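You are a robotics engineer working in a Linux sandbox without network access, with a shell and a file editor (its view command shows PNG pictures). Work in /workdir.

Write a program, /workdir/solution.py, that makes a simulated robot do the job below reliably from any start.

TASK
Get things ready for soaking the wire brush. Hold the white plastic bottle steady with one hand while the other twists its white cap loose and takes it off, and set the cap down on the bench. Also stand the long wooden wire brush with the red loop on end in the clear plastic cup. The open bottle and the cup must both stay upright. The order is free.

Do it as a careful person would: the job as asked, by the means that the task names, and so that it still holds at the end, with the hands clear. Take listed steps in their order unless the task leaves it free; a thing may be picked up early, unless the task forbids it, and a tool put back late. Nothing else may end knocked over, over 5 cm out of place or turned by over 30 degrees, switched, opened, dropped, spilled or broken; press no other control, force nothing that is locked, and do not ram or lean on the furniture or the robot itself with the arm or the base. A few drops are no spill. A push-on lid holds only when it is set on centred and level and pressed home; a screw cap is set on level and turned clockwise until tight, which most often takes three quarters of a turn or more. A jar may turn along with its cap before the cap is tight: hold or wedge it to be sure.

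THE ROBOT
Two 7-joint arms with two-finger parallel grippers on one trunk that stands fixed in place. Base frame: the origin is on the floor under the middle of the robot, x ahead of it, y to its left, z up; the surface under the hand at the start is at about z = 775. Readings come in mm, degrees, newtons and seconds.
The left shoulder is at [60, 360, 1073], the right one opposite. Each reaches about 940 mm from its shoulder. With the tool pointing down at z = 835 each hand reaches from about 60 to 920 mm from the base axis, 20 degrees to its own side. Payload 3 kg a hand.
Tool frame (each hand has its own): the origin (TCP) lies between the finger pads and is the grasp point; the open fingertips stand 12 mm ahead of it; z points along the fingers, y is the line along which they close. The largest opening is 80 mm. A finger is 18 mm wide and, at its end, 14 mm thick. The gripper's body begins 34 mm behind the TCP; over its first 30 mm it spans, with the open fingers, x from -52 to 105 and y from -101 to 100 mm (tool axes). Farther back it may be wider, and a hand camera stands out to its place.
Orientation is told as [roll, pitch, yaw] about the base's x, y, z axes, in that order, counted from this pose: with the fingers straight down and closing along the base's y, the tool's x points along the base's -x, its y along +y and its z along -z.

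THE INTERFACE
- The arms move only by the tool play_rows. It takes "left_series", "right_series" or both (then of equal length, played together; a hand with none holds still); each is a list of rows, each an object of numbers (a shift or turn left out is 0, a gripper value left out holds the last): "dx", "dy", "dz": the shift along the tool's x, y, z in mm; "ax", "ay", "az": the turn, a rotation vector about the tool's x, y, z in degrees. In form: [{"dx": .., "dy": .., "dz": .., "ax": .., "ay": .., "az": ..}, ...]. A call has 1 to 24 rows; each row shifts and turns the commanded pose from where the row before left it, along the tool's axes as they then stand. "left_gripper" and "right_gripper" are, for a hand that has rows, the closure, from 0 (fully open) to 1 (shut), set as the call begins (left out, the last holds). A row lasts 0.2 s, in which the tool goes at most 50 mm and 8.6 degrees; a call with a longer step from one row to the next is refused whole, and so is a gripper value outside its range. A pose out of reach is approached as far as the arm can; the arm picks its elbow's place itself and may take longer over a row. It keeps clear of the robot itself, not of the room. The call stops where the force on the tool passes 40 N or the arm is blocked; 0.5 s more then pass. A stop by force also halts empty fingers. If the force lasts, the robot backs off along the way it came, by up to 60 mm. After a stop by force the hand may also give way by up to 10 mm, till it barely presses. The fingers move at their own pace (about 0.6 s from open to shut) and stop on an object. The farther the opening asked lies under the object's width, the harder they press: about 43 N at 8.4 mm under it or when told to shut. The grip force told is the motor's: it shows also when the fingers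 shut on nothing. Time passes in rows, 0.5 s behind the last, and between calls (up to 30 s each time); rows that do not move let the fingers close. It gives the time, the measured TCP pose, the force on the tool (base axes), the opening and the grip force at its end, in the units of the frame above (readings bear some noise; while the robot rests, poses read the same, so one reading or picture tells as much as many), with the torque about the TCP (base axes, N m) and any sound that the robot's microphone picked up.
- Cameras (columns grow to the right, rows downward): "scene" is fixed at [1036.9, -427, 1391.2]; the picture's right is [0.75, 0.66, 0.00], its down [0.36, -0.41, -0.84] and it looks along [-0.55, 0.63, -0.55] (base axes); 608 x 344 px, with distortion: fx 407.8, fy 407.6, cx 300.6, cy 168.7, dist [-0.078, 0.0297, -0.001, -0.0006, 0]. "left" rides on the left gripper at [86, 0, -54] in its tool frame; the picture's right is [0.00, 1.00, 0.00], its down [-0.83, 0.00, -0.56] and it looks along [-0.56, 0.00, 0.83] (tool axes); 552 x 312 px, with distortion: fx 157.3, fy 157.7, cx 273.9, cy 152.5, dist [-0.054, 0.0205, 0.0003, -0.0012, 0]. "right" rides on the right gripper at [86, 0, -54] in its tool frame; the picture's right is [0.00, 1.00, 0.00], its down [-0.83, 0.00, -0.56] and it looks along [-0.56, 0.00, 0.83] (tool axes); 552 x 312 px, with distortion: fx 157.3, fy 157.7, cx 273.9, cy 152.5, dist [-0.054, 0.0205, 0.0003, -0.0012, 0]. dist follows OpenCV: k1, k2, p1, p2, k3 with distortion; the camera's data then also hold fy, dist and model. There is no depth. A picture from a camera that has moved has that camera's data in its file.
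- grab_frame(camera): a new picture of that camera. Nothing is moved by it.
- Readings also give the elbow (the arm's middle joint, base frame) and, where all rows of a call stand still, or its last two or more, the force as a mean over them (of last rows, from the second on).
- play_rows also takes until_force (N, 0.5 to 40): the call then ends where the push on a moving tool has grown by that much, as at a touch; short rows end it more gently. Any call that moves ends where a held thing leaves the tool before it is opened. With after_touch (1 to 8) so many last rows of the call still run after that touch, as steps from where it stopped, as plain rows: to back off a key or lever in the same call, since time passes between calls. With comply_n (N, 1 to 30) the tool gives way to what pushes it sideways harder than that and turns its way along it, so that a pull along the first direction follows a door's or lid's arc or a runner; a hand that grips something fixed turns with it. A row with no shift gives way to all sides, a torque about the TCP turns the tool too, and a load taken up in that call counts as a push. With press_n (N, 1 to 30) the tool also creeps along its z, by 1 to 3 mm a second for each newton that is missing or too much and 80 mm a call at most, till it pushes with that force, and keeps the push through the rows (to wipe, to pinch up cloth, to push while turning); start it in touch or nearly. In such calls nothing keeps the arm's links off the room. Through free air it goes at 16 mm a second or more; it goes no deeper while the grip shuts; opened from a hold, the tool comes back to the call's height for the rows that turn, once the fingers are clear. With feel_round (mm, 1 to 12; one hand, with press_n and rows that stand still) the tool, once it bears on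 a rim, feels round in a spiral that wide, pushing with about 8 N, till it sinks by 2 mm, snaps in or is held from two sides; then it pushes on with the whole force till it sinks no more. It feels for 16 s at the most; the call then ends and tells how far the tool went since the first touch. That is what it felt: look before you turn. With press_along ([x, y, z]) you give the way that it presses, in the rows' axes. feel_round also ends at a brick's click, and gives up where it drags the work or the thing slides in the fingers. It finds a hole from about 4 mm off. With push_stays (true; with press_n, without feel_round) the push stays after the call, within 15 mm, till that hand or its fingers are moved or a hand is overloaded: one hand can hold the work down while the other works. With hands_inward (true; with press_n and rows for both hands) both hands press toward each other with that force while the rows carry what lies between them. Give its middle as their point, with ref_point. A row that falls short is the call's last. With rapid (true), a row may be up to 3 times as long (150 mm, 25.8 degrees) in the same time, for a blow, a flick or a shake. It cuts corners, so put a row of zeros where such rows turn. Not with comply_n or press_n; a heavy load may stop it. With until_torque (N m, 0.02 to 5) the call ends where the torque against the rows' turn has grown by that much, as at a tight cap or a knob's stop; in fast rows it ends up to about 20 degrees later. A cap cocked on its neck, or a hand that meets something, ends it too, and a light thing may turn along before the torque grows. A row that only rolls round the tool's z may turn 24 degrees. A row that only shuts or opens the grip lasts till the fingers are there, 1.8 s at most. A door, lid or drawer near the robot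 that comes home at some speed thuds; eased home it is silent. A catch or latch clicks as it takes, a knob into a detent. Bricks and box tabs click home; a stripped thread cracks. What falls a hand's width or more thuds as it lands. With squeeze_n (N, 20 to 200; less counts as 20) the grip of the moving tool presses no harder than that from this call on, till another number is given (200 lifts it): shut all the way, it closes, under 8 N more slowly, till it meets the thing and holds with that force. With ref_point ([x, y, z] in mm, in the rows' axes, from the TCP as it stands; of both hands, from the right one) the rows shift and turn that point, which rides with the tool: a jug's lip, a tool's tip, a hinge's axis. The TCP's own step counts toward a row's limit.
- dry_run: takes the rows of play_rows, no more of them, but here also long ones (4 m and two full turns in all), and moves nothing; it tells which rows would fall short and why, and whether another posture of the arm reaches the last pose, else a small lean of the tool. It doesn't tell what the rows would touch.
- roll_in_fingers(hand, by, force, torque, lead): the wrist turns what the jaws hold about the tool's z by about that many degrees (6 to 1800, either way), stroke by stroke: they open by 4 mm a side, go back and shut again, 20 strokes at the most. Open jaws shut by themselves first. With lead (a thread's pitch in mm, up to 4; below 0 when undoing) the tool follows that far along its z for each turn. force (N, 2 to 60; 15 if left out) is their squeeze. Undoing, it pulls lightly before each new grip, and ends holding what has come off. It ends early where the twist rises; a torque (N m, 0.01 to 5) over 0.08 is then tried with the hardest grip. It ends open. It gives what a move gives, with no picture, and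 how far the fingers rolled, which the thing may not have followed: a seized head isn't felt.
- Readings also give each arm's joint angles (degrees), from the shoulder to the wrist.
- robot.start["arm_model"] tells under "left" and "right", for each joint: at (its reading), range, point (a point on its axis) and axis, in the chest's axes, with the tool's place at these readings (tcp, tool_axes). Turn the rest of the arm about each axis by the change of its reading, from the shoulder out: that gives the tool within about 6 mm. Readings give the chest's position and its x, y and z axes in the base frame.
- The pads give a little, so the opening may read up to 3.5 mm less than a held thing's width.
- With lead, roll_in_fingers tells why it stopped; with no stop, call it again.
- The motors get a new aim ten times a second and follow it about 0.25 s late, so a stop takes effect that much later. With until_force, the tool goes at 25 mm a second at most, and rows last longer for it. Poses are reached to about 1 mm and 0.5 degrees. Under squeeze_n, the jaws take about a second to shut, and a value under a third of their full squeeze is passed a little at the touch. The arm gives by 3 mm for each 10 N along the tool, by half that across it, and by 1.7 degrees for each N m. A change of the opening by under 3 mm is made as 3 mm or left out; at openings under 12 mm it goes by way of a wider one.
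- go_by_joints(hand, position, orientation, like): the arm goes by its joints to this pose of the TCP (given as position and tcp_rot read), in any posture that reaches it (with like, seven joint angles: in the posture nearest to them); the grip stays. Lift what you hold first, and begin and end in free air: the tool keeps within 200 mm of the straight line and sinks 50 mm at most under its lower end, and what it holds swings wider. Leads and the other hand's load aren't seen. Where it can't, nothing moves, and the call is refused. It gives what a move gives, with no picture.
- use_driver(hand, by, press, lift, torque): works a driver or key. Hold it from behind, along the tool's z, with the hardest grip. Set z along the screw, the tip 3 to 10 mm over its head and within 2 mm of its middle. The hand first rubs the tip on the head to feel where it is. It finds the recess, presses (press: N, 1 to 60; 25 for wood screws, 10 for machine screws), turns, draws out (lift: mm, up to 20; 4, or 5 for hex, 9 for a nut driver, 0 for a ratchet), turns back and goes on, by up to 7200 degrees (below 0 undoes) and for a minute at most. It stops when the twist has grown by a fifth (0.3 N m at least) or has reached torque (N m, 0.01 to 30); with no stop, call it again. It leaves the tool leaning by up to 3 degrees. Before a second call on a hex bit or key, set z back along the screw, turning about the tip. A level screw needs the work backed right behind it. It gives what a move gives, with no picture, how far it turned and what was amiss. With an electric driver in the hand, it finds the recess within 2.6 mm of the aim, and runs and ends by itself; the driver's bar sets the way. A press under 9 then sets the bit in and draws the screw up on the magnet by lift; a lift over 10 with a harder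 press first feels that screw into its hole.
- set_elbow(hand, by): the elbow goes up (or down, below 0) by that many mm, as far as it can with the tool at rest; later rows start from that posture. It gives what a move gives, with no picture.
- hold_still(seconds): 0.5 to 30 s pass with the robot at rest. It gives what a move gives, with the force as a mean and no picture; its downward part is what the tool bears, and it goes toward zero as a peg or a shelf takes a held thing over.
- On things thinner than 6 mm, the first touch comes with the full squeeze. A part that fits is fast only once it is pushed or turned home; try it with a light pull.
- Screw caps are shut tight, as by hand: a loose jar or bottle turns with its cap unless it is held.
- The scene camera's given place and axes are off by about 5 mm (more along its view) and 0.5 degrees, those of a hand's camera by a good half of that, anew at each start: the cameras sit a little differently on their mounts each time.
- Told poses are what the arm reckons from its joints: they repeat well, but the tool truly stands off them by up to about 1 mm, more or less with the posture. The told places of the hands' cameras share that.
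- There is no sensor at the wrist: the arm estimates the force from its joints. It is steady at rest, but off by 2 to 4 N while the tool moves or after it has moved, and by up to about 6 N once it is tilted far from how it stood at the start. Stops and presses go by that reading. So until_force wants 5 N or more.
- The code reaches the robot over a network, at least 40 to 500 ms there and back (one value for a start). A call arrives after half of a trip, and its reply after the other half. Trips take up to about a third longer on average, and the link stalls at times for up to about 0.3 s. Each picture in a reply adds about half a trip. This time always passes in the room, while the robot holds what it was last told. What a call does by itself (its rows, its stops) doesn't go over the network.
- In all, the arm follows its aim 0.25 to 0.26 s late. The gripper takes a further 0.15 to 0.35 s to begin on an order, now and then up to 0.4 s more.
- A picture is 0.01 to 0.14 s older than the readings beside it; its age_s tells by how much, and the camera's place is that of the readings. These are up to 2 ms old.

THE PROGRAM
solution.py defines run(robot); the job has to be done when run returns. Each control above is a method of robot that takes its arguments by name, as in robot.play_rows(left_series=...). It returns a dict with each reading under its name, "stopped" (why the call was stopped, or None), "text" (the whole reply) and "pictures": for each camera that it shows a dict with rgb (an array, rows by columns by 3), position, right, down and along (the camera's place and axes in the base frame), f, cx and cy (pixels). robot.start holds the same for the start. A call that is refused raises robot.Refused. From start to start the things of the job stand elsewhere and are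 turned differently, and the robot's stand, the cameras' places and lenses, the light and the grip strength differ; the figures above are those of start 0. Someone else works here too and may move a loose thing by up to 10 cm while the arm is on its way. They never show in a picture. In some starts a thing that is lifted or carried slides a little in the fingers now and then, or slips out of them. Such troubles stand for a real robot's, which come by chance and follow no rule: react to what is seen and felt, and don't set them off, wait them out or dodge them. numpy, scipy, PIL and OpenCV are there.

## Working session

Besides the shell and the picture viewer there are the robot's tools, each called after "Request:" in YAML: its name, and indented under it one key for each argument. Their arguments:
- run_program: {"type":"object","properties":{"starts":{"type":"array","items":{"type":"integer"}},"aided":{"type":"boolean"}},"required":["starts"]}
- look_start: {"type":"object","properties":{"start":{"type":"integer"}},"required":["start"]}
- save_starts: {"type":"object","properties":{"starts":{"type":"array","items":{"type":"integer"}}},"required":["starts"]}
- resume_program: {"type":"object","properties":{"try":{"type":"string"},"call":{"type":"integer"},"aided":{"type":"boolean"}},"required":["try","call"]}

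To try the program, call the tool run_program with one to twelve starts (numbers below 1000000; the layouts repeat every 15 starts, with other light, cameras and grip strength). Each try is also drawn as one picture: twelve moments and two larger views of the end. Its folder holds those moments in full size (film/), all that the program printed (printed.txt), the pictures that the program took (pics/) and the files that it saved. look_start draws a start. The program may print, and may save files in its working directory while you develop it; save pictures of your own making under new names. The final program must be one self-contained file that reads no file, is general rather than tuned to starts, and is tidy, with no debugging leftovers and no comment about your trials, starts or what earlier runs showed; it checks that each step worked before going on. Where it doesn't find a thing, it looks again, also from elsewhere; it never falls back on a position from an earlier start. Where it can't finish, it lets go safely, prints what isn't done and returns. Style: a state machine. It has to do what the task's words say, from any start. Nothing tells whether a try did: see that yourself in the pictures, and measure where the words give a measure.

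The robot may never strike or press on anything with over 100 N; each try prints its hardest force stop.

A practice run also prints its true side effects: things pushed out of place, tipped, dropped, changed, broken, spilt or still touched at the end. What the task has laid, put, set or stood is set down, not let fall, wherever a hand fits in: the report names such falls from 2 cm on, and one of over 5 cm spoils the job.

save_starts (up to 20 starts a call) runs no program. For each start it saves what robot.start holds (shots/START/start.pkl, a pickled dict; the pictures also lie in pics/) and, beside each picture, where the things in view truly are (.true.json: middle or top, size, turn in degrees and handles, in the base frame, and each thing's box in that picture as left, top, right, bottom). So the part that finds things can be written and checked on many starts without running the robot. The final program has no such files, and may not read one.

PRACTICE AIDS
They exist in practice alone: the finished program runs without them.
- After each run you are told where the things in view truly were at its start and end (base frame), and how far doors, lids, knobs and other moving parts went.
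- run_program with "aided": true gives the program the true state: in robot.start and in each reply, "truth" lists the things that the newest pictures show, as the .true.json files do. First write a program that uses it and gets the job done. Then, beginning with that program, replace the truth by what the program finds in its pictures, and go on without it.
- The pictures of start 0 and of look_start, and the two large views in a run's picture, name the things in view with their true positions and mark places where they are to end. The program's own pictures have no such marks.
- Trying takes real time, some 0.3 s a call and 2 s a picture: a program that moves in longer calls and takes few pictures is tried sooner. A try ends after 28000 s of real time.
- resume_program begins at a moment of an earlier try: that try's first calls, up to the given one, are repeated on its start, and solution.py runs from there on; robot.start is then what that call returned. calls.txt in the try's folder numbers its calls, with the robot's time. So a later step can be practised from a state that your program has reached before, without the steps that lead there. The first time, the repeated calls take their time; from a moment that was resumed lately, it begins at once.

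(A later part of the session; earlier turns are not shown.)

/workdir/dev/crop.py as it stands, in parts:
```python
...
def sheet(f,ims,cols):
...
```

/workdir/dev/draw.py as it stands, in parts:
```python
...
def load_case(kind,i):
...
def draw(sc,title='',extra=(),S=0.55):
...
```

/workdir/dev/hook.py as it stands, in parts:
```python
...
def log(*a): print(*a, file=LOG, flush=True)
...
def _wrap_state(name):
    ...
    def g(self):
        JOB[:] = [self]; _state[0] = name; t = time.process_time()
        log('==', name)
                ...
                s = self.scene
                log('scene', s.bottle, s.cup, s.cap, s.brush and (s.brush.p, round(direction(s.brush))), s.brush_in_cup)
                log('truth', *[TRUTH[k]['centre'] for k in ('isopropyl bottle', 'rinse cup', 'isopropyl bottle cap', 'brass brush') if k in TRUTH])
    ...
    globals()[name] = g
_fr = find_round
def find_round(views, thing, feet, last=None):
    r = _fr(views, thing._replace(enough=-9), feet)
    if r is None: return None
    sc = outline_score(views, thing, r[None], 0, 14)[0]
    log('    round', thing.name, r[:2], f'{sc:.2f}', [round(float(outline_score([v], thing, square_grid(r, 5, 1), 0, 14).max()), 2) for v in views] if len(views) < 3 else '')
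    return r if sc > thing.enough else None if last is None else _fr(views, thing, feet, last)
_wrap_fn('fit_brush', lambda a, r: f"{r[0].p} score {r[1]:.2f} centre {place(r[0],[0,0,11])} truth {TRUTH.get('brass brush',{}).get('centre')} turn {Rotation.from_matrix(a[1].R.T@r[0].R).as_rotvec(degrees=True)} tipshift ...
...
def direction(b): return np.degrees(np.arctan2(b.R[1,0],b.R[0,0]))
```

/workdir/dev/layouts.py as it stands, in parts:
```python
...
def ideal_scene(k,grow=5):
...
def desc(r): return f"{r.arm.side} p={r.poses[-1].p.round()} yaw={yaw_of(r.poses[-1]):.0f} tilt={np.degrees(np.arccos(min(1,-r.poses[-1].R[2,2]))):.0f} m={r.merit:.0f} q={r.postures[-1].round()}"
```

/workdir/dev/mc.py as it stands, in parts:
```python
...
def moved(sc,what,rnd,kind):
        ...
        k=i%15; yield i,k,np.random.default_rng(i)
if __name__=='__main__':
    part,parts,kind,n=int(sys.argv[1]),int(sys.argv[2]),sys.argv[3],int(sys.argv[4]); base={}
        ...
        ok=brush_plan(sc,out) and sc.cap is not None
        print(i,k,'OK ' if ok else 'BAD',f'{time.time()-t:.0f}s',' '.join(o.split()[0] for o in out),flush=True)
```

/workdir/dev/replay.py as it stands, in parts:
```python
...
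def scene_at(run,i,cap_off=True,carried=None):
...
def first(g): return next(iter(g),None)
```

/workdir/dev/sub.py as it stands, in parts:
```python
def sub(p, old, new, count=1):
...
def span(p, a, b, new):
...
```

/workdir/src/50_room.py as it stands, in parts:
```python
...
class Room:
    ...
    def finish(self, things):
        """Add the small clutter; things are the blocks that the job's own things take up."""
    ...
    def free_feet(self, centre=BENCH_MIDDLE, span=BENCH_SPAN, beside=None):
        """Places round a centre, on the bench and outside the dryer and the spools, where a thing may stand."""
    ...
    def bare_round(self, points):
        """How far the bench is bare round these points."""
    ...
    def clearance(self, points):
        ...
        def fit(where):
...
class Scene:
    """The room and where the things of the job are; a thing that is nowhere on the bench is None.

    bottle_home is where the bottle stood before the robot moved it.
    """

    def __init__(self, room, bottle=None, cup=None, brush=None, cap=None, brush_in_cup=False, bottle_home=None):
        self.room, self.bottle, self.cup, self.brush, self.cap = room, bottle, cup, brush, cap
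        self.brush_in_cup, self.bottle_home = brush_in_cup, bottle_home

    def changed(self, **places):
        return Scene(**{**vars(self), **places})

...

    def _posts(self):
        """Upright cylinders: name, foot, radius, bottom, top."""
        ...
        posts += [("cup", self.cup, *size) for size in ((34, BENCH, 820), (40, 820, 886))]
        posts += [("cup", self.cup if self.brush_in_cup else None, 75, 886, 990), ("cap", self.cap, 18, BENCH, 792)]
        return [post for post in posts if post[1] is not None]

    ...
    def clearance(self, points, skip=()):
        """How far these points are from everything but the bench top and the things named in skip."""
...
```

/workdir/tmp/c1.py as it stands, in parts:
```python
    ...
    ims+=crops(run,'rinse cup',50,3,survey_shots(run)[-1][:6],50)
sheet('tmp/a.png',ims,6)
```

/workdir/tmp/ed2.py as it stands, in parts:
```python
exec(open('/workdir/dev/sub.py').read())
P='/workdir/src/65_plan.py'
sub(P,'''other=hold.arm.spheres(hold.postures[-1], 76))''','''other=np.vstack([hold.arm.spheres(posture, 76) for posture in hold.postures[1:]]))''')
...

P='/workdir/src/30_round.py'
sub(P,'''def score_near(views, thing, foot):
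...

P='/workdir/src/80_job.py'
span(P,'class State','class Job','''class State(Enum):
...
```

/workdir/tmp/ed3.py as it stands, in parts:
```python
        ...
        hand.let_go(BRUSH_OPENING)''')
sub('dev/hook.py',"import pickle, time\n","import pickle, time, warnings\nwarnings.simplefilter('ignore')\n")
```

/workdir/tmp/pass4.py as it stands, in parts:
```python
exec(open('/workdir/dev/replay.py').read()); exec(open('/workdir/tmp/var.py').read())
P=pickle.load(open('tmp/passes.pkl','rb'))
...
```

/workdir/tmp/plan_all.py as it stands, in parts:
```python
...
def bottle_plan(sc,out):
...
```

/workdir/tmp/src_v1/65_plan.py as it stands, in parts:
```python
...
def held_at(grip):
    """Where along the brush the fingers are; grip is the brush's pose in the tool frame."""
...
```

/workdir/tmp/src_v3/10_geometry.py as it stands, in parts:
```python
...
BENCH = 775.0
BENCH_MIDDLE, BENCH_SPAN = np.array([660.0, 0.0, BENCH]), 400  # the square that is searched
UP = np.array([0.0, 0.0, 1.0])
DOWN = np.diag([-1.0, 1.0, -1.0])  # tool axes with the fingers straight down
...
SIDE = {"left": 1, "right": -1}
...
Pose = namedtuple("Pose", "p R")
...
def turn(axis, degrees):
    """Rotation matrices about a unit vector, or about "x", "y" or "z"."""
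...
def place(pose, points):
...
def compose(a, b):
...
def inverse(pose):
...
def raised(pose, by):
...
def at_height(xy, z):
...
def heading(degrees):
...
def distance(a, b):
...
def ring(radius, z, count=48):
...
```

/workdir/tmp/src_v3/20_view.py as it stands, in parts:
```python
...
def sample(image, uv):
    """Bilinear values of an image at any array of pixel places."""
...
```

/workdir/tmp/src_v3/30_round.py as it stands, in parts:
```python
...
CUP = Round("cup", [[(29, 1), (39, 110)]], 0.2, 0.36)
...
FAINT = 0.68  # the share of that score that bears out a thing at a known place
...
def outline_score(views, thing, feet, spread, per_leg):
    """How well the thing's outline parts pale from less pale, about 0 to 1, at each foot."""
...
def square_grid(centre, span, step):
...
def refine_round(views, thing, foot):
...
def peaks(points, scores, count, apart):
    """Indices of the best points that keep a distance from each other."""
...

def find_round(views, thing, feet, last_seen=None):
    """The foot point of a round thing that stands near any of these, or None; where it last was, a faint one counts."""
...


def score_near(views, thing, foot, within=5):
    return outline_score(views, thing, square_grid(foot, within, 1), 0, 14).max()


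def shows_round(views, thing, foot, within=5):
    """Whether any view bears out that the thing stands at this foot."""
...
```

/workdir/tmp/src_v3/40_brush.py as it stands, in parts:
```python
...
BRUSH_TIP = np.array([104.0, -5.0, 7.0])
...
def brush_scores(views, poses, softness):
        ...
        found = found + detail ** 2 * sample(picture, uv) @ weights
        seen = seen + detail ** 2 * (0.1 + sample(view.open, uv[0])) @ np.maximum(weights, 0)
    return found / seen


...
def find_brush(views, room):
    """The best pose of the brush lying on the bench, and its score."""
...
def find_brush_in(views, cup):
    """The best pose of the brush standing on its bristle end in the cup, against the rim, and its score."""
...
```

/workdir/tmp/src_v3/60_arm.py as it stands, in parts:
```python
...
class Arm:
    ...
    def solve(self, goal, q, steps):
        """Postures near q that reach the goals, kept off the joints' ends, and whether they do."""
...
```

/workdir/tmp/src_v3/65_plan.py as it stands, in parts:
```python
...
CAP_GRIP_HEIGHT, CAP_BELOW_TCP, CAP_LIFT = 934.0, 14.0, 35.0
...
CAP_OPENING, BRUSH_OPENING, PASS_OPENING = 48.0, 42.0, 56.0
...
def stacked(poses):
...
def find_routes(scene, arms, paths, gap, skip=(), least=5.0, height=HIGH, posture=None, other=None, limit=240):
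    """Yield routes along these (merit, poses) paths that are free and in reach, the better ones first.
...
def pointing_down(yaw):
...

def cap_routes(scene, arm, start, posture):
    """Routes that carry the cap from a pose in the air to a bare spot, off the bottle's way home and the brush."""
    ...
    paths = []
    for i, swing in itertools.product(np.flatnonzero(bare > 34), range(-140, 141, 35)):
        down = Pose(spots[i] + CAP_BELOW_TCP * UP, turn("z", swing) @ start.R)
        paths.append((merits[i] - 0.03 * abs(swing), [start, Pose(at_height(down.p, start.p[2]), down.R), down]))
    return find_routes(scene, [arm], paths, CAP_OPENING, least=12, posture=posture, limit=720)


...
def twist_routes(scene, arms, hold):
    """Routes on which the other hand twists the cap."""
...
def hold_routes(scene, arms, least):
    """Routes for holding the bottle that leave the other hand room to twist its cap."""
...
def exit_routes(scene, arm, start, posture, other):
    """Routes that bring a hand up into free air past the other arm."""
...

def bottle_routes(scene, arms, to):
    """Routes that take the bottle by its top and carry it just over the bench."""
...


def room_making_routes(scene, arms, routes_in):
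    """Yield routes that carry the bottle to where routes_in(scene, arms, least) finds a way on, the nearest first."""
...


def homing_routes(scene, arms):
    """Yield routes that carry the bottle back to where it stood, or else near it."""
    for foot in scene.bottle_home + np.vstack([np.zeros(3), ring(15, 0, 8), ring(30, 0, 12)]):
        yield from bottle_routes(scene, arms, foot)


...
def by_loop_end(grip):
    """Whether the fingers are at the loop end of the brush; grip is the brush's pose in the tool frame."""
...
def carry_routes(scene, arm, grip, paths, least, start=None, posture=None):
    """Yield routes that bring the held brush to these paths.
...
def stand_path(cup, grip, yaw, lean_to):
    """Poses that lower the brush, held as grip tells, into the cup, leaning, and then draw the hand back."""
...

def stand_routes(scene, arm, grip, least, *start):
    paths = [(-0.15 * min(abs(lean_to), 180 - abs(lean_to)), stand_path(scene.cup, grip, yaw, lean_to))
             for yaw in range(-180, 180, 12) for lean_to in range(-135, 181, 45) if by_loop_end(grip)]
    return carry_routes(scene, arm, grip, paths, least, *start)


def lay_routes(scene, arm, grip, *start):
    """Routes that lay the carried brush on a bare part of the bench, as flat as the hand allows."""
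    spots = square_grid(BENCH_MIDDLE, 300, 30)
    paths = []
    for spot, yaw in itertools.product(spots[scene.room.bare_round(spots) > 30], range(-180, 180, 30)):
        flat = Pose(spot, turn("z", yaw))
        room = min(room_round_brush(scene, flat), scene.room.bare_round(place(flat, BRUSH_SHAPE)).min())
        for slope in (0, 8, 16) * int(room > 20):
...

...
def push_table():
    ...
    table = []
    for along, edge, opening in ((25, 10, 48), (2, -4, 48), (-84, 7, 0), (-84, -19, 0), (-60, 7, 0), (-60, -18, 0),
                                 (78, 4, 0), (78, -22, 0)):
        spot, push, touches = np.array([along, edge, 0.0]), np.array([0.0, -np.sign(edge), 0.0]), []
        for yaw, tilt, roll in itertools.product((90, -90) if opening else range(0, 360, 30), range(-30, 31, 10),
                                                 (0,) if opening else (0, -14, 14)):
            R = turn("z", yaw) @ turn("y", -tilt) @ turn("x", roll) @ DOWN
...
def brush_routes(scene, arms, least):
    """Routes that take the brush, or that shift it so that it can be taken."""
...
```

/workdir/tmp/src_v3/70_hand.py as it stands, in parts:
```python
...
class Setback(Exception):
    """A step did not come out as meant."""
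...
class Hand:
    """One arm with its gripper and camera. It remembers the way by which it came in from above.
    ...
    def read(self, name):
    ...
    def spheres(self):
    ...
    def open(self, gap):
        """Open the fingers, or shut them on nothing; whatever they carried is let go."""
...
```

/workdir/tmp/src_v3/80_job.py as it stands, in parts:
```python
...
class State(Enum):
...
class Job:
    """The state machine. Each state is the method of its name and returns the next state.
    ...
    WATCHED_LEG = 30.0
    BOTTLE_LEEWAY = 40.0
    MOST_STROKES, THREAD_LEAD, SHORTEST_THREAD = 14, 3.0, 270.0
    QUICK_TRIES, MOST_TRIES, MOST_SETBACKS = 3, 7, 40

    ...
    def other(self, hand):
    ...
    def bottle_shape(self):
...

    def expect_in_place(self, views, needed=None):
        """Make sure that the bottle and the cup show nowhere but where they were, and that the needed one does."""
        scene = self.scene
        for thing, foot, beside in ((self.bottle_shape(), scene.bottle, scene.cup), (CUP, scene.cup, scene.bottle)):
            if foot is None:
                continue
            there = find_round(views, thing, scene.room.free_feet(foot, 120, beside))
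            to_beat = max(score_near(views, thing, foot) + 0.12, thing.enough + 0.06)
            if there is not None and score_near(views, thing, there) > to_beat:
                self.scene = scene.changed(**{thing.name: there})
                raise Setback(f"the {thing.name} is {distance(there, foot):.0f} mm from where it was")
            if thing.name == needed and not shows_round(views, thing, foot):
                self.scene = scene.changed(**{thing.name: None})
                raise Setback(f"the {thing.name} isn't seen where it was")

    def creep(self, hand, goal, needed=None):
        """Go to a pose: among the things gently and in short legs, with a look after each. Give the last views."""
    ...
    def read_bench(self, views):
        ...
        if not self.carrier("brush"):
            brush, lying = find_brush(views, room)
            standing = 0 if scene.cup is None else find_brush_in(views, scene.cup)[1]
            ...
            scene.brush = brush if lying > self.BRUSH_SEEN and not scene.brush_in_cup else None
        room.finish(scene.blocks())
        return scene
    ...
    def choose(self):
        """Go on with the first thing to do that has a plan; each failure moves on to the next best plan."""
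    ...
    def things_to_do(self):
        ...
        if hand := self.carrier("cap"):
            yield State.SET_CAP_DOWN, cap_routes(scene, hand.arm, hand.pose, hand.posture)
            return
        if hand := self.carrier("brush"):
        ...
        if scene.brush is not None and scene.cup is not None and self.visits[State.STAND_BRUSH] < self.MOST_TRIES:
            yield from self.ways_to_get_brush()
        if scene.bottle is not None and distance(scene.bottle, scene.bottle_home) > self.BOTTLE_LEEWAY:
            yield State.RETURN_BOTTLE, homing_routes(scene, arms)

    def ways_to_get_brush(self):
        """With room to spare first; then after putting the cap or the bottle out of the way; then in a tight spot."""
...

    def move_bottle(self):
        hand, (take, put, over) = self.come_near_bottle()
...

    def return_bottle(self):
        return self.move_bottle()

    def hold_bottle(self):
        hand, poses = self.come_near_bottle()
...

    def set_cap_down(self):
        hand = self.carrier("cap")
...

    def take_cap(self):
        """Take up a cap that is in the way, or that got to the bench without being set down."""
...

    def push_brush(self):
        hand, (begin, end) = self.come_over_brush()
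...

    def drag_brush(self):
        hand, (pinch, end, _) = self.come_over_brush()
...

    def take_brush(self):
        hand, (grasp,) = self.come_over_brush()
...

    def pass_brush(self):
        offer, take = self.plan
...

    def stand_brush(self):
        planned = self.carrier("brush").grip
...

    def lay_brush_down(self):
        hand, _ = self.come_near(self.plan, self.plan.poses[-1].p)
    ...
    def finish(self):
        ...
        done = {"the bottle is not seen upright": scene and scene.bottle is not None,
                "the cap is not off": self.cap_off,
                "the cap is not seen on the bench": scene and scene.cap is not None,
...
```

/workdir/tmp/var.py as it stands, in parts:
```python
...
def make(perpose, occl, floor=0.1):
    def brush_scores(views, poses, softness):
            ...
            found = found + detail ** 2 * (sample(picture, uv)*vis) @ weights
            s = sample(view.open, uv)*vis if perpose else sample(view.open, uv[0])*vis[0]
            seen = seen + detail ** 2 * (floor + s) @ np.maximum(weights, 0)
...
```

```bash
cd /workdir; cat > tmp/ed.py <<'E'
exec(open('dev/sub.py').read())
sub('src/40_brush.py','sample(view.open, uv[0])','sample(view.open, uv)')
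span('src/30_round.py','def find_round(','def score_near(','''def best_round(views, thing, feet):
    """The foot point near any of these at which a round thing shows best, and its score."""
    scores = outline_score(views, thing, feet, 7, 6) if len(feet) else np.zeros(0)
    fits = (refine_round(views, thing, feet[i]) for i in peaks(feet, scores, 4, 25))
    return max(fits, key=lambda fit: fit[1], default=(None, 0))


def find_round(views, thing, feet, last_seen=None):
    """The foot point of a round thing that stands near any of these, or None; where it last was, a faint one counts."""
    foot, score = best_round(views, thing, feet)
    if score > thing.enough:
        return foot
    return last_seen if last_seen is not None and score_near(views, thing, last_seen) > FAINT * thing.enough else None


''')
span('src/80_job.py','    def expect_in_place(','    def creep(','''    def expect_in_place(self, views, needed=None):
        """Make sure that the bottle and the cup show nowhere but where they were, and that the needed one does."""
        scene = self.scene
        for thing, foot, beside in ((self.bottle_shape(), scene.bottle, scene.cup), (CUP, scene.cup, scene.bottle)):
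            if foot is None:
                continue
            best, score = best_round(views, thing, scene.room.free_feet(foot, 120, beside))
            if score > max(score_near(views, thing, foot) + 0.12, thing.enough + 0.06):
                self.scene = scene.changed(**{thing.name: best})
                raise Setback(f"the {thing.name} is {distance(best, foot):.0f} mm from where it was")
            best_there = score > 0.3 * thing.enough and distance(best, foot) < 5
            if thing.name == needed and not best_there and not shows_round(views, thing, foot):
                self.scene = scene.changed(**{thing.name: None})
                raise Setback(f"the {thing.name} isn't seen where it was")

''')
span('src/50_room.py','    """The room and where the things of the job are;','    def changed(','''    """The room and where the things of the job are; a thing that is nowhere on the bench is None.

    brush is the pose of the lying brush and brush_in_cup that of the standing one; bottle_home is
    where the bottle stood before the robot moved it.
    """

    def __init__(self, room, bottle=None, cup=None, brush=None, cap=None, brush_in_cup=None, bottle_home=None):
        self.room, self.bottle, self.cup, self.brush, self.cap = room, bottle, cup, brush, cap
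        self.brush_in_cup, self.bottle_home = brush_in_cup, bottle_home

''')
sub('src/50_room.py','''        posts += [("cup", self.cup if self.brush_in_cup else None, 75, 886, 990), ("cap", self.cap, 18, BENCH, 792)]
''','''        posts += [("cap", self.cap, 18, BENCH, 792)]
        for spot in place(self.brush_in_cup, [(x, -2, 9) for x in (-25, -55, -85)]) if self.brush_in_cup else ():
            posts += [("cup", spot, 27, spot[2] - 20, spot[2] + 25)]
''')
span('src/80_job.py','            brush, lying = find_brush(views, room)','        room.finish(','''            lying, score = find_brush(views, room)
            standing, rival = (None, 0) if scene.cup is None else find_brush_in(views, scene.cup)
            if rival / self.BRUSH_SEEN_STANDING > max(score / self.BRUSH_SEEN, 1):
                scene.brush_in_cup = standing
            elif score > self.BRUSH_SEEN:
                scene.brush = lying
''')
sub('dev/hook.py','''_fr = find_round
def find_round(views, thing, feet, last=None):
    r = _fr(views, thing._replace(enough=-9), feet)
    if r is None: return None
    sc = outline_score(views, thing, r[None], 0, 14)[0]
''','''_br = best_round
def best_round(views, thing, feet):
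    r, sc = _br(views, thing, feet)
    if r is None: return r, sc
''')
sub('dev/hook.py',"    return r if sc > thing.enough else None if last is None else _fr(views, thing, feet, last)","    return r, sc")
sub('dev/hook.py',"s.brush_in_cup)","s.brush_in_cup and s.brush_in_cup.p)")
E
python tmp/ed.py
cat > tmp/t.py <<'E'
exec(open('/workdir/dev/replay.py').read())
run='runs/037_start109'
for i in (2,3):
    sc=scene_at(run,i); sc.bottle_home=np.array([651.2,-35.8,775]); print(sc.bottle,sc.cup,sc.cap,sc.brush_in_cup and sc.brush_in_cup.p)
    t=time.time(); r=first(homing_routes(sc,ARMS)); print(r and desc(r),time.time()-t)
    print(sc.room.bare_round(sc.bottle_home[None]), sc.clearance(np.linspace(sc.bottle,sc.bottle_home,12)+12*UP,{'bottle'}))
    if sc.brush: t=time.time(); r=first(brush_routes(sc.changed(bottle=sc.bottle_home),ARMS,14)); print(r and desc(r),time.time()-t)
E
OMP_NUM_THREADS=1 python tmp/t.py
```

```text
[557.8  -1.2 775. ] [634.2 101.5 775. ] [439.2  41.2 775. ] None
left p=[ 651.  -36. 1003.] yaw=-0 tilt=0 m=48 q=[ 70.  45. -52.  80.  35.  72.  16.] 0.5848667621612549
[79.2] [94.1 91.8 90.2 89.2 88.9 89.2 90.2 91.8 88.6 85.5 82.3 79.2]
None 2.271329879760742
[558.2  -1.  775. ] [634.8 101.8 775. ] [439.5  41.5 775. ] [614.1  80.  871.2]
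None 7.157274007797241
[79.2] [94.1 91.9 90.3 89.3 89.1 89.4 90.4 92.1 89.7 86.5 83.4 80.2]
```

```bash
cd /workdir; cat > tmp/ed.py <<'E'
exec(open('dev/sub.py').read())
span('src/65_plan.py','def bottle_routes(','def room_making_routes(','''def bottle_routes(scene, arms, to, tilts=(0,), least=8):
    """Routes that take the bottle by its top and carry it just over the bench."""
    line = np.linspace(scene.bottle, to, 12) + 12 * UP
    gaps = scene.clearance(line, {"bottle"})
    if scene.room.bare_round(line[-1:])[0] < 44 or gaps[-1] < 44 or gaps.min() < min(gaps[0] - 1, 44):
        return iter(())
    paths = []
    for yaw, tilt in itertools.product(range(-180, 180, 15), tilts):
        R = pointing_down(yaw) @ turn("y", tilt)
        take, put = (Pose(at_height(foot, CAP_GRIP_HEIGHT - 1), R) for foot in (scene.bottle, to))
        paths.append((-0.03 * abs(yaw) - 0.3 * abs(tilt), [raised(take, 70), take, put, raised(put, 70)]))
    return find_routes(scene, arms, paths, CAP_OPENING, {"bottle"}, least)


''')
sub('src/65_plan.py','''    for foot in scene.bottle_home + np.vstack([np.zeros(3), ring(15, 0, 8), ring(30, 0, 12)]):
        yield from bottle_routes(scene, arms, foot)
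''','''    feet = scene.bottle_home + np.vstack([np.zeros(3), ring(15, 0, 8), ring(30, 0, 12)])
    for least, foot in itertools.product((14, 8, 3), feet):
        yield from bottle_routes(scene, arms, foot, (0, -15, 15, -30, 30), least)
''')
span('src/65_plan.py','def stand_routes(','def lay_routes(','''def stand_routes(scene, arm, grip, least, *start):
    """Routes that stand the brush in the cup, by preference leaning away from a bottle that has to go home."""
    shun, paths = np.zeros(3), []
    if scene.bottle_astray():
        shun = (scene.bottle + scene.bottle_home) / 2 - scene.cup
        shun *= 20 / np.linalg.norm(shun)
    for yaw, lean_to in itertools.product(range(-180, 180, 12), range(-135, 181, 45)) if by_loop_end(grip) else ():
        merit = -0.15 * min(abs(lean_to), 180 - abs(lean_to)) - shun @ heading(yaw + lean_to)
        paths.append((merit, stand_path(scene.cup, grip, yaw, lean_to)))
    return carry_routes(scene, arm, grip, paths, least, *start)


''')
sub('src/50_room.py','''    def _posts(self):''','''    def bottle_astray(self):
        return self.bottle is not None and distance(self.bottle, self.bottle_home) > self.BOTTLE_LEEWAY

    def _posts(self):''')
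sub('src/50_room.py','''    def __init__(self, room, bottle=None''','''    BOTTLE_LEEWAY = 40.0

    def __init__(self, room, bottle=None''')
sub('src/80_job.py','    BOTTLE_LEEWAY = 40.0\n','')
sub('src/80_job.py','''            yield from self.ways_to_get_brush()
        if scene.bottle is not None and distance(scene.bottle, scene.bottle_home) > self.BOTTLE_LEEWAY:
''','''            if scene.bottle_astray() and any(brush_routes(scene.changed(bottle=scene.bottle_home), arms, 14)):
                yield State.RETURN_BOTTLE, homing_routes(scene, arms)
            yield from self.ways_to_get_brush()
        if scene.bottle_astray():
''')
sub('src/80_job.py','''                "the cap is not off": self.cap_off,''','''                "the bottle is not back in its place": not (scene and scene.bottle_astray()),
                "the cap is not off": self.cap_off,''')
E
python tmp/ed.py; OMP_NUM_THREADS=1 python tmp/t.py
cat > dev/sim.py <<'E'
# sim.py part parts kind n [cases] : the whole job on ideal scenes, plans only
exec(open('/workdir/dev/mc.py').read().split("if __name__=='__ma"+"in__':\n    part")[0])
class FakeHand:
    def __init__(s,arm): s.arm=arm; s.side=arm.side; s.load=None; s.parked=False
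    def at(s,pose,q): s.pose=pose; s.posture=s.arm.solve(stacked([pose]),q[None],10)[0][0]
def simulate(sc,cap_off=False,verbose=False,hook=None):
    j=Job.__new__(Job); j.hands={a.side:FakeHand(a) for a in ARMS}; j.arms=ARMS; j.scene=sc.changed(bottle_home=sc.bottle if sc.bottle_home is None else sc.bottle_home)
    j.cap_off=j.cap_set_down=cap_off; j.visits=Counter(); j.failures=Counter(); j.holder=None; out=[]
    for _ in range(20):
        t=time.time(); st=j.choose(); sc=j.scene; p=getattr(j,'plan',None); T=f'[{time.time()-t:.0f}]' if time.time()-t>10 else ''
        if st in (State.FINISH,State.CLEAR_HANDS):
            hs=[h for h in j.hands.values() if h.load and not h.parked]
            if not hs: break
            h=hs[0]; h.parked=True; h.at(Pose(np.array([400.,SIDE[h.side]*480,1180]),DOWN),np.array(Hand.REST_POSTURE,float)); out.append('park'); continue
        j.visits[st]+=1; n=st.name.lower(); r=p[1] if n=='pass_brush' else p; h=j.hands[r.arm.side]
        if verbose: print(n,desc(r))
        if n in('move_bottle','return_bottle'): sc=sc.changed(bottle=at_height(r.poses[-1].p,BENCH)); n+=f'{distance(sc.bottle,sc.bottle_home):.0f}'
        elif n=='hold_bottle':
            tw=first(twist_routes(sc,ARMS,r)); h=j.hands[tw.arm.side]; h.load='cap'; h.at(raised(tw.poses[-1],CAP_LIFT),tw.postures[-1]); j.cap_off=True
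            if not first(exit_routes(sc,r.arm,r.poses[1],r.postures[1],tw.arm.spheres(h.posture,33))): n+='(noexit)'
        elif n=='set_cap_down': sc=sc.changed(cap=at_height(r.poses[-1].p,BENCH)); h.load=None; j.cap_set_down=True
        elif n=='take_cap': sc=sc.changed(cap=None); h.load='cap'; h.at(r.poses[1],r.postures[1])
        elif n in('push_brush','drag_brush'): sc=sc.changed(brush=DBG[id(r.poses)])
        elif n=='take_brush': h.grip=compose(inverse(r.poses[-1]),sc.brush); h.load='brush'; h.at(r.poses[1],r.postures[1]); sc=sc.changed(brush=None); n+=f'@{held_at(h.grip):.0f}'
        elif n=='pass_brush':
            g=j.other(h); h.grip=compose(inverse(r.poses[-1]),compose(p[0].poses[-3],g.grip)); h.load='brush'; g.load=None; h.at(r.poses[-1],r.postures[-1]); h.parked=False
        elif n=='stand_brush':
            b=compose(r.poses[-2],h.grip); h.load=None; lean=-b.R[:,0]*[1,1,0]; lean/=np.linalg.norm(lean); R=turn(np.cross(UP,lean),5)@b.R; tip=place(b,BRUSH_TIP)
            sc=sc.changed(brush_in_cup=Pose(tip-R@BRUSH_TIP,R))
        elif n=='lay_brush_down': b=compose(r.poses[-1],h.grip); h.load=None; sc=sc.changed(brush=Pose(at_height(b.p,BENCH),turn('z',direction(b))))
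        if not h.load: h.parked=False
        j.scene=sc; out.append(n.replace('_brush','').replace('_bottle','').replace('set_cap_down','cap')+T)
    sc=j.scene
    return bool(sc.brush_in_cup and sc.cap is not None and not sc.bottle_astray()),out,sc
def case(kind,i,base={}):
    k=i%15; rnd=np.random.default_rng(i)
    if kind in('drop','brush'):
        if k not in base: base[k]=bottle_plan(ideal_scene(k),[])
        return moved(base[k],'brush',rnd,kind),True
    if kind=='plain': return ideal_scene(k),False
    if kind=='latecup':
        if k not in base: base[k]=bottle_plan(ideal_scene(k),[])
        return moved(base[k],'cup',rnd,kind),True
    return moved(ideal_scene(k),kind,rnd,kind),False
if __name__=='__main__':
    part,parts,kind,n=int(sys.argv[1]),int(sys.argv[2]),sys.argv[3],int(sys.argv[4])
    for i in map(int,sys.argv[5:]) if sys.argv[5:] else range(n):
        if i%15%parts!=part: continue
        sc,off=case(kind,i)
        if sc is None: continue
        t=time.time(); ok,out,_=simulate(sc,off); print(i,i%15,'OK ' if ok else 'BAD',f'{time.time()-t:.0f}s',*out,flush=True)
E
export OMP_NUM_THREADS=1; pkill -f mc.py; pkill -f mc.py; python dev/sim.py 0 2 plain 15 > tmp/a.txt & python dev/sim.py 1 2 plain 15 > tmp/b.txt; wait; sort -n tmp/a.txt tmp/b.txt; grep -c OK tmp/mc/drop.txt;  grep BAD tmp/mc/drop.txt
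```

```text
[557.8  -1.2 775. ] [634.2 101.5 775. ] [439.2  41.2 775. ] None
left p=[ 651.  -36. 1003.] yaw=-0 tilt=0 m=48 q=[ 70.  45. -52.  80.  35.  72.  16.] 0.6746001243591309
[79.2] [94.1 91.8 90.2 89.2 88.9 89.2 90.2 91.8 88.6 85.5 82.3 79.2]
None 1.9420900344848633
[558.2  -1.  775. ] [634.8 101.8 775. ] [439.5  41.5 775. ] [614.1  80.  871.2]
left p=[ 651.  -36. 1003.] yaw=-105 tilt=15 m=33 q=[ 56.  40. -27.  75.   3.  74. -72.] 1.1972391605377197
[79.2] [94.1 91.9 90.3 89.3 89.1 89.4 90.4 92.1 89.7 86.5 83.4 80.2]
0 0 OK  3s hold cap take@-8 pass stand
1 1 OK  10s hold cap push take@-69 stand
2 2 OK  42s move33 hold cap push[32] take@-69 stand
3 3 OK  4s hold cap take@-69 stand
4 4 OK  46s move100[34] hold cap return0 take@-68 stand
5 5 OK  22s move145[18] hold cap return0 take@-69 stand
6 6 OK  3s hold cap take@84 pass stand
7 7 OK  3s hold cap take@-68 stand
8 8 OK  3s hold cap take@60 pass stand
9 9 OK  19s hold cap push[17] take@-69 stand
10 10 OK  5s hold cap take@30 pass stand
11 11 OK  13s hold cap push take@84 pass stand
12 12 OK  3s hold cap take@84 pass stand
13 13 OK  3s hold cap take@-8 pass stand
14 14 OK  10s hold cap push take@-68 stand
29
11 11 BAD 11s NONE[10s]
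19 4 BAD 17s NONE[17s]
31 1 BAD 132s NONE[132s]
```

```bash
cd /workdir; cat dev/draw.py; grep BAD tmp/mc/brush_?.txt; cat tmp/dbg.py | head -30
```

```text
# draw.py out kind i... : top views of saved cases
exec(open('/workdir/dev/data.py').read()); exec(open('/workdir/dev/layouts.py').read())
def load_case(kind,i):
    d=pickle.load(open(f'/workdir/tmp/mc/{kind}_{i}.pkl','rb')); d['brush']=Pose(*d['brush']); return Scene(ideal_scene(i%15).room,**d)
def draw(sc,title='',extra=(),S=0.55):
    im=np.full((int(760*S),int(700*S),3),255,np.uint8)
    px=lambda p:(int((350-p[1])*S),int((1080-p[0])*S))
    yy,xx=np.mgrid[:im.shape[0],:im.shape[1]]; pts=np.stack([1080-yy/S,350-xx/S,0*xx+775],-1)
    h=sc.room.top(pts); b=sc.room._look_up(sc.room.bench.astype(float),pts)>.5
    im[b]=(235,215,180); im[h>780]=np.clip(200-(h[h>780]-775),0,255)[:,None]
    for f,r,c in((sc.bottle,38,(0,0,255)),(sc.cup,39,(0,160,160)),(sc.cap,17,(200,0,200))):
        if f is not None: cv2.circle(im,px(f),int(r*S),c,2)
    for br,col in [(sc.brush,(120,60,0))]+[(e,(0,150,0)) for e in extra]:
        if br is None: continue
        cv2.line(im,px(place(br,[-104,0,0])),px(place(br,[104,0,0])),col,4); cv2.line(im,px(place(br,[45,-14,0])),px(place(br,[95,-14,0])),(200,170,0),5)
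        cv2.circle(im,px(place(br,[-75,-6,0])),6,(255,0,0),2)
    for x in range(400,1001,100): cv2.putText(im,str(x),(0,px((x,0))[1]),0,.35,(0,0,0))
    for y in range(-300,301,100): cv2.putText(im,str(y),(px((0,y))[0]-10,im.shape[0]-3),0,.35,(0,0,0))
    cv2.putText(im,title,(40,14),0,.5,(0,0,0)); return im
def sheet(ims,out,cols=4):
    ims=list(ims); ims+= [ims[0]*0]*(-len(ims)%cols); save(out,np.vstack([np.hstack(ims[i:i+cols]) for i in range(0,len(ims),cols)]))
if __name__=='__main__':
    sheet([draw(load_case(sys.argv[2],int(i)),f'{i} L{int(i)%15}') for i in sys.argv[3:]],sys.argv[1])
tmp/mc/brush_0.txt:51 6 BAD 75s NONE[75s]
tmp/mc/brush_0.txt:89 14 BAD 32s NONE[32s]
tmp/mc/brush_1.txt:18 3 BAD 24s NONE[24s]
tmp/mc/brush_1.txt:39 9 BAD 19s NONE[19s]
tmp/mc/brush_1.txt:48 3 BAD 9s NONE[9s]
tmp/mc/brush_1.txt:58 13 BAD 6s NONE[6s]
tmp/mc/brush_1.txt:61 1 BAD 77s NONE[77s]
tmp/mc/brush_1.txt:63 3 BAD 8s NONE[8s]
tmp/mc/brush_1.txt:69 9 BAD 65s NONE[65s]
tmp/mc/brush_1.txt:78 3 BAD 8s NONE[8s]
exec(open('/workdir/dev/offline.py').read())
import os
def real_scene(run):
    vs,err=run_views(run); vs=[v for v in vs if v.cam!='scene' and 1050<v.tool.p[2]<1130 and abs(abs(v.tool.p[1])-110)<40]
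    return job_for(vs).scene
for run in sys.argv[1:]:
    sc=real_scene(run); home=sc.bottle
    print(run,sc.bottle,sc.cup)
    body=hand_body()
    for foot in [home,*(home+ring(33,0,8))]:
        s=sc.changed(bottle=foot)
        line=np.linspace(home,foot,12)+12*UP; gaps=sc.clearance(line,{'bottle'})
        cl=[(round(float((s.clearance(place(hold_path(foot,y)[-1],body[:,:3]),{'bottle'})-body[:,3]).min())),y) for y in range(-110,111,5)]
        paths=[(0,hold_path(foot,y)) for y in range(-110,111,5)]
        holds=list(itertools.islice(find_routes(s,ARMS,paths,80,{'bottle'},4),4))
        pl=next(opening_plans(s,ARMS,home,4),None)
        print('  ',(foot-home)[:2],'bare',sc.room.bare_round(line[-1:]).round(),'gaps',gaps[[0,-1]].round(),gaps.min().round(),'route',any(bottle_routes(sc,ARMS,foot)),sorted(cl)[::-1][:3],[(h.arm.side[0],round(yaw_of(h.poses[-1])),round(h.merit)) for h in holds],pl and (pl[0].arm.side,round(pl[0].merit)),flush=True)
```

```bash
cd /workdir; cat > tmp/t.py <<'E'
exec(open('/workdir/dev/sim.py').read().split("\nif __name__=='__ma"+"in__':")[0])
ims=[draw(load_case(k,i),f'{k} {i} L{i%15}') for k,i in [('brush',i) for i in (51,89,18,39,48,58,61,63,69,78)]+[('drop',11),('drop',19),('drop',31),('cup',0),('cup',3)]]
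s=ideal_scene(3); s=s.changed(brush=Pose(np.array([897,-83,775.]),turn('z',2)),bottle=np.array([638,74,775.])); ims.append(draw(s,'108'))
sheet(ims,'tmp/a.png')
E
OMP_NUM_THREADS=1 python tmp/t.py
```

```text
(no output)
```

View /workdir/tmp/a.png

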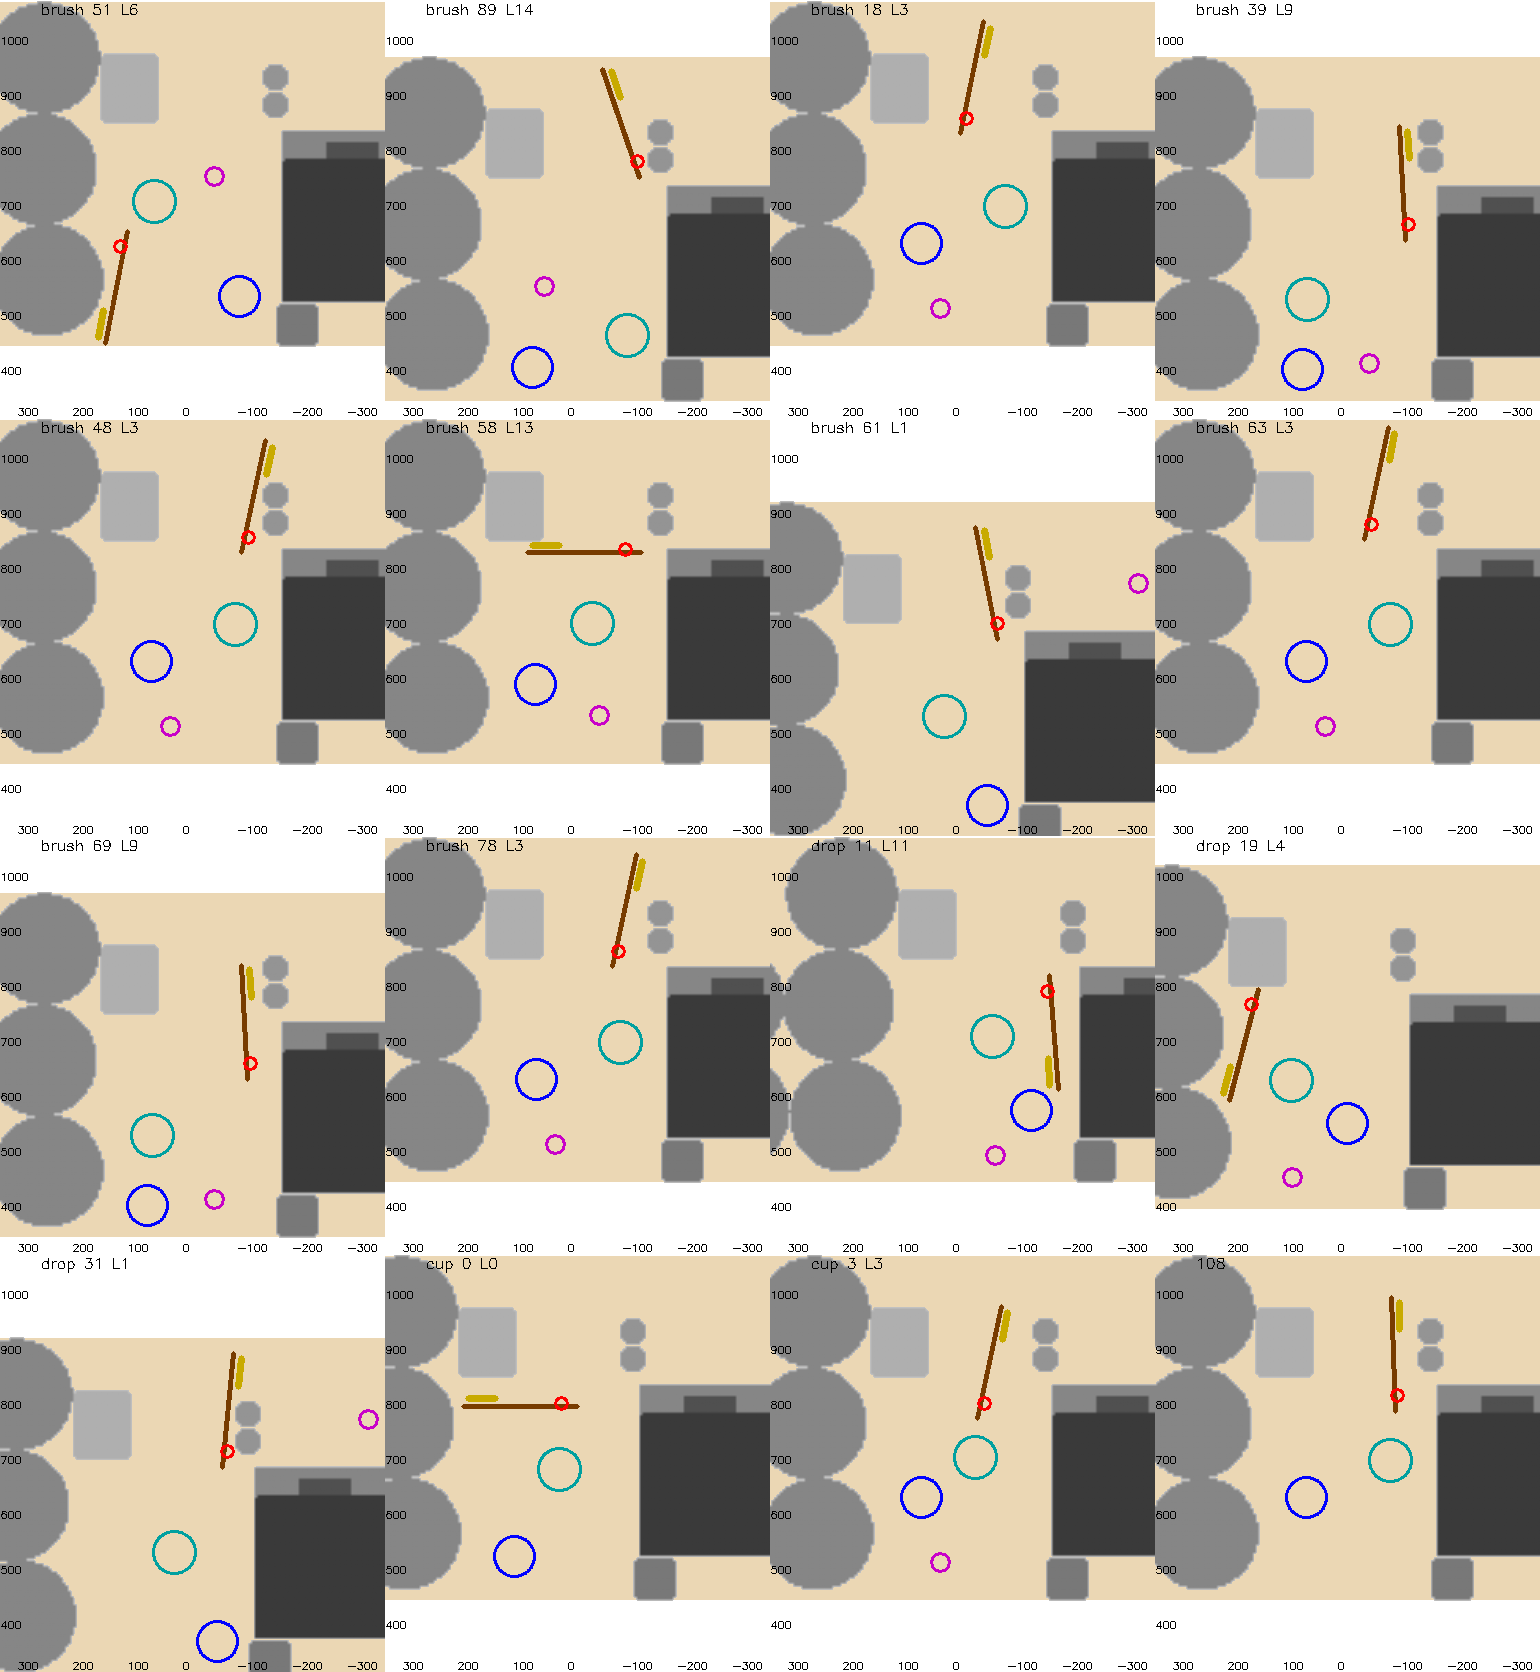

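```bash
cd /workdir; cat > tmp/t.py <<'E'
exec(open('/workdir/dev/sim.py').read().split("\nif __name__=='__ma"+"in__':")[0])
sc,_=case('cup',0); sc.bottle_home=sc.bottle
hold=first(hold_routes(sc,ARMS,10)); tw=first(twist_routes(sc,ARMS,hold)); print(desc(hold),desc(tw))
spots = square_grid(BENCH_MIDDLE, BENCH_SPAN, 20)
bare = np.minimum(sc.room.bare_round(spots), sc.clearance(spots + 10 * UP))
print(spots[bare>34][:,:2].tolist()[:60])
print(simulate(sc)[:2])
E
OMP_NUM_THREADS=1 python tmp/t.py; python - <<'E'
import glob,re,numpy as np
for run in sorted(glob.glob('/workdir/runs/0*')):
    try: L=open(run+'/log.txt').read().split('\n')
    except: continue
    prev=None; acts=[]
    for l in L:
        if l.startswith('== ') and l[3:] not in('survey','choose','clear_hands','back_off'): acts.append(l[3:])
        if l.startswith('!!'): acts.append('!'+l[3:40])
        if l.startswith('truth'):
            T=[eval(x) for x in re.findall(r'\[.*?\]',l)]
            if prev and len(T)==4==len(prev) and any('!' in a for a in acts):
                for n,a,b in zip(('bottle','cup','cap','brush'),prev,T):
                    d=np.hypot(a[0]-b[0],a[1]-b[1])
                    if d>25 and n!='cap' and b[2]<860: print(run[-13:],n,a[:2],b[:2],round(d),acts)
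            prev=T; acts=[]
E
```

```text
left p=[522. 116. 868.] yaw=-5 tilt=70 m=41 q=[ -80.  -34.  120.  142. -144.   37. -166.] right p=[530. 115. 934.] yaw=-150 tilt=0 m=27 q=[  38.   29.    9.   98.   -5.   53. -161.]
[[500.0, -400.0], [500.0, -380.0], [500.0, -60.0], [500.0, -40.0], [500.0, -20.0], [500.0, 0.0], [500.0, 20.0], [500.0, 40.0], [520.0, -400.0], [520.0, -60.0], [520.0, -40.0], [520.0, -20.0], [520.0, 0.0], [520.0, 20.0], [520.0, 40.0], [540.0, -60.0], [540.0, -40.0], [540.0, -20.0], [540.0, 0.0], [540.0, 20.0], [540.0, 40.0], [560.0, -60.0], [560.0, -40.0], [560.0, -20.0], [560.0, 0.0], [560.0, 20.0], [560.0, 40.0], [580.0, -60.0], [580.0, -40.0], [580.0, -20.0], [580.0, 0.0], [580.0, 20.0], [580.0, 40.0], [580.0, 60.0], [600.0, -60.0], [600.0, -40.0], [600.0, -20.0], [600.0, 0.0], [600.0, 20.0], [600.0, 40.0], [600.0, 60.0], [600.0, 80.0], [600.0, 140.0], [600.0, 160.0], [600.0, 180.0], [620.0, -60.0], [620.0, -40.0], [620.0, -20.0], [620.0, 0.0], [620.0, 20.0], [620.0, 40.0], [620.0, 60.0], [620.0, 80.0], [620.0, 100.0], [620.0, 120.0], [620.0, 140.0], [620.0, 160.0], [620.0, 180.0], [640.0, -60.0], [640.0, -40.0]]
(False, ['hold', 'park'])
ns/010_start0 brush [803.0, 104.0] [813.0, 18.0] 87 ['take_brush', '!the fingers met something above the b']
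ns/010_start5 brush [808.0, -57.0] [824.0, -5.0] 54 ['take_brush', '!the right fingers are 0 mm apart, so ']
ns/011_start9 brush [822.0, -64.0] [789.0, -64.0] 33 ['take_brush', 'stand_brush', '!the right hand did not come round (st']
ns/011_start9 brush [789.0, -64.0] [463.0, 86.0] 359 ['take_brush', 'stand_brush', '!the right hand was stopped in row 7 (']
ns/022_start7 brush [779.0, -55.0] [810.0, -15.0] 51 ['take_brush', "!the brush isn't seen where it was"]
s/026_start12 brush [846.0, -54.0] [756.0, -89.0] 97 ['push_brush', "!the brush isn't seen where it was"]
s/026_start13 cup [707.0, -27.0] [691.0, 43.0] 72 ['take_brush', '!the cup is 71 mm from where it was']
s/026_start13 brush [803.0, 54.0] [-563.0, -11.0] 1368 ['take_brush', 'stand_brush', '!the right hand did not come round (st']
s/026_start14 brush [845.0, -1.0] [779.0, -8.0] 66 ['push_brush', "!the brush isn't seen where it was"]
s/033_start13 cup [707.0, -27.0] [694.0, -93.0] 67 ['take_brush', '!the cup is 65 mm from where it was']
ns/033_start7 brush [779.0, -55.0] [802.0, 5.0] 64 ['take_brush', "!the brush isn't seen where it was"]
/034_start105 brush [803.0, 104.0] [787.0, 15.0] 90 ['take_brush', "!the brush isn't seen where it was"]
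/034_start108 brush [879.0, -11.0] [897.0, -83.0] 74 ['take_brush', "!the brush isn't seen where it was"]
/034_start109 brush [896.0, 56.0] [809.0, 46.0] 88 ['take_brush', "!the brush isn't seen where it was"]
/037_start111 brush [531.0, 91.0] [559.0, 39.0] 59 ['take_brush', "!the brush isn't seen where it was"]
/037_start113 brush [823.0, -90.0] [893.0, -119.0] 76 ['take_brush', "!the brush isn't seen where it was"]
```

```bash
cd /workdir; cat > tmp/ed.py <<'E'
exec(open('dev/sub.py').read())
sub('src/65_plan.py','def cap_routes(scene, arm, start, posture):','def cap_routes(scene, arm, start, posture, least=12):')
sub('src/65_plan.py','range(-140, 141, 35)','range(-150, 151, 15)')
sub('src/65_plan.py','CAP_OPENING, least=12, posture=posture, limit=720)','CAP_OPENING, (), least, posture=posture, limit=720)')
sub('src/80_job.py','''            yield State.SET_CAP_DOWN, cap_routes(scene, hand.arm, hand.pose, hand.posture)
''','''            for least in (12, 5):
                yield State.SET_CAP_DOWN, cap_routes(scene, hand.arm, hand.pose, hand.posture, least)
''')
sub('src/65_plan.py','''    for along, edge, opening in ((25, 10, 48), (2, -4, 48), (-84, 7, 0), (-84, -19, 0), (-60, 7, 0), (-60, -18, 0),
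                                 (78, 4, 0), (78, -22, 0)):''','''    for along, edge, opening in ((25, 10, 48), (2, -4, 48), (-84, 7, 0), (-84, -19, 0), (-60, 7, 0), (-60, -18, 0),
                                 (-38, -5, 0), (38, 9, 0), (78, 4, 0), (78, -22, 0)):''')
sub('src/65_plan.py','range(0, 360, 30), range(-30, 31, 10),','range(0, 360, 15), range(-30, 31, 10),')
sub('src/65_plan.py','(0,) if opening else (0, -14, 14)):','(0,) if opening else (0, -10, 10, -20, 20)):')
E
python tmp/ed.py
cat > tmp/bad.py <<'E'
exec(open('/workdir/dev/sim.py').read().split("\nif __name__=='__ma"+"in__':")[0])
C=[('brush',i) for i in (51,89,18,39,48,58,61,63,69,78)]+[('drop',11),('drop',19),('drop',31),('cup',0),('cup',3),('real',108)]
def bad(k,i):
    if k=='real':
        s=ideal_scene(3); return s.changed(brush=Pose(np.array([897,-83,775.]),turn('z',2)),cap=np.array([520,30,775.]),bottle_home=s.bottle),True
    s=load_case(k,i); return s,s.cap is not None
if __name__=='__main__':
  for k,i in C[int(sys.argv[1])::2]:
    t=time.time(); ok,out,_=simulate(*bad(k,i)); print(k,i,i%15,'OK ' if ok else 'BAD',f'{time.time()-t:.0f}s',*out,flush=True)
E
export OMP_NUM_THREADS=1; timeout 570 python tmp/bad.py 0 > tmp/a.txt & timeout 570 python tmp/bad.py 1 > tmp/b.txt; wait; cat tmp/a.txt tmp/b.txt
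```

```text
brush 51 6 BAD 145s
brush 18 3 BAD 37s
brush 48 3 BAD 17s
brush 61 1 BAD 225s
brush 69 9 OK  15s push[14] take@-68 stand
drop 11 11 BAD 14s
brush 89 14 BAD 107s
brush 39 9 BAD 24s
brush 58 13 BAD 13s
brush 63 3 BAD 21s
brush 78 3 BAD 19s
drop 19 4 OK  19s push[16] return0 take@-69 stand
cup 0 0 OK  4s hold cap take@3 pass stand
real 108 3 BAD 22s
```

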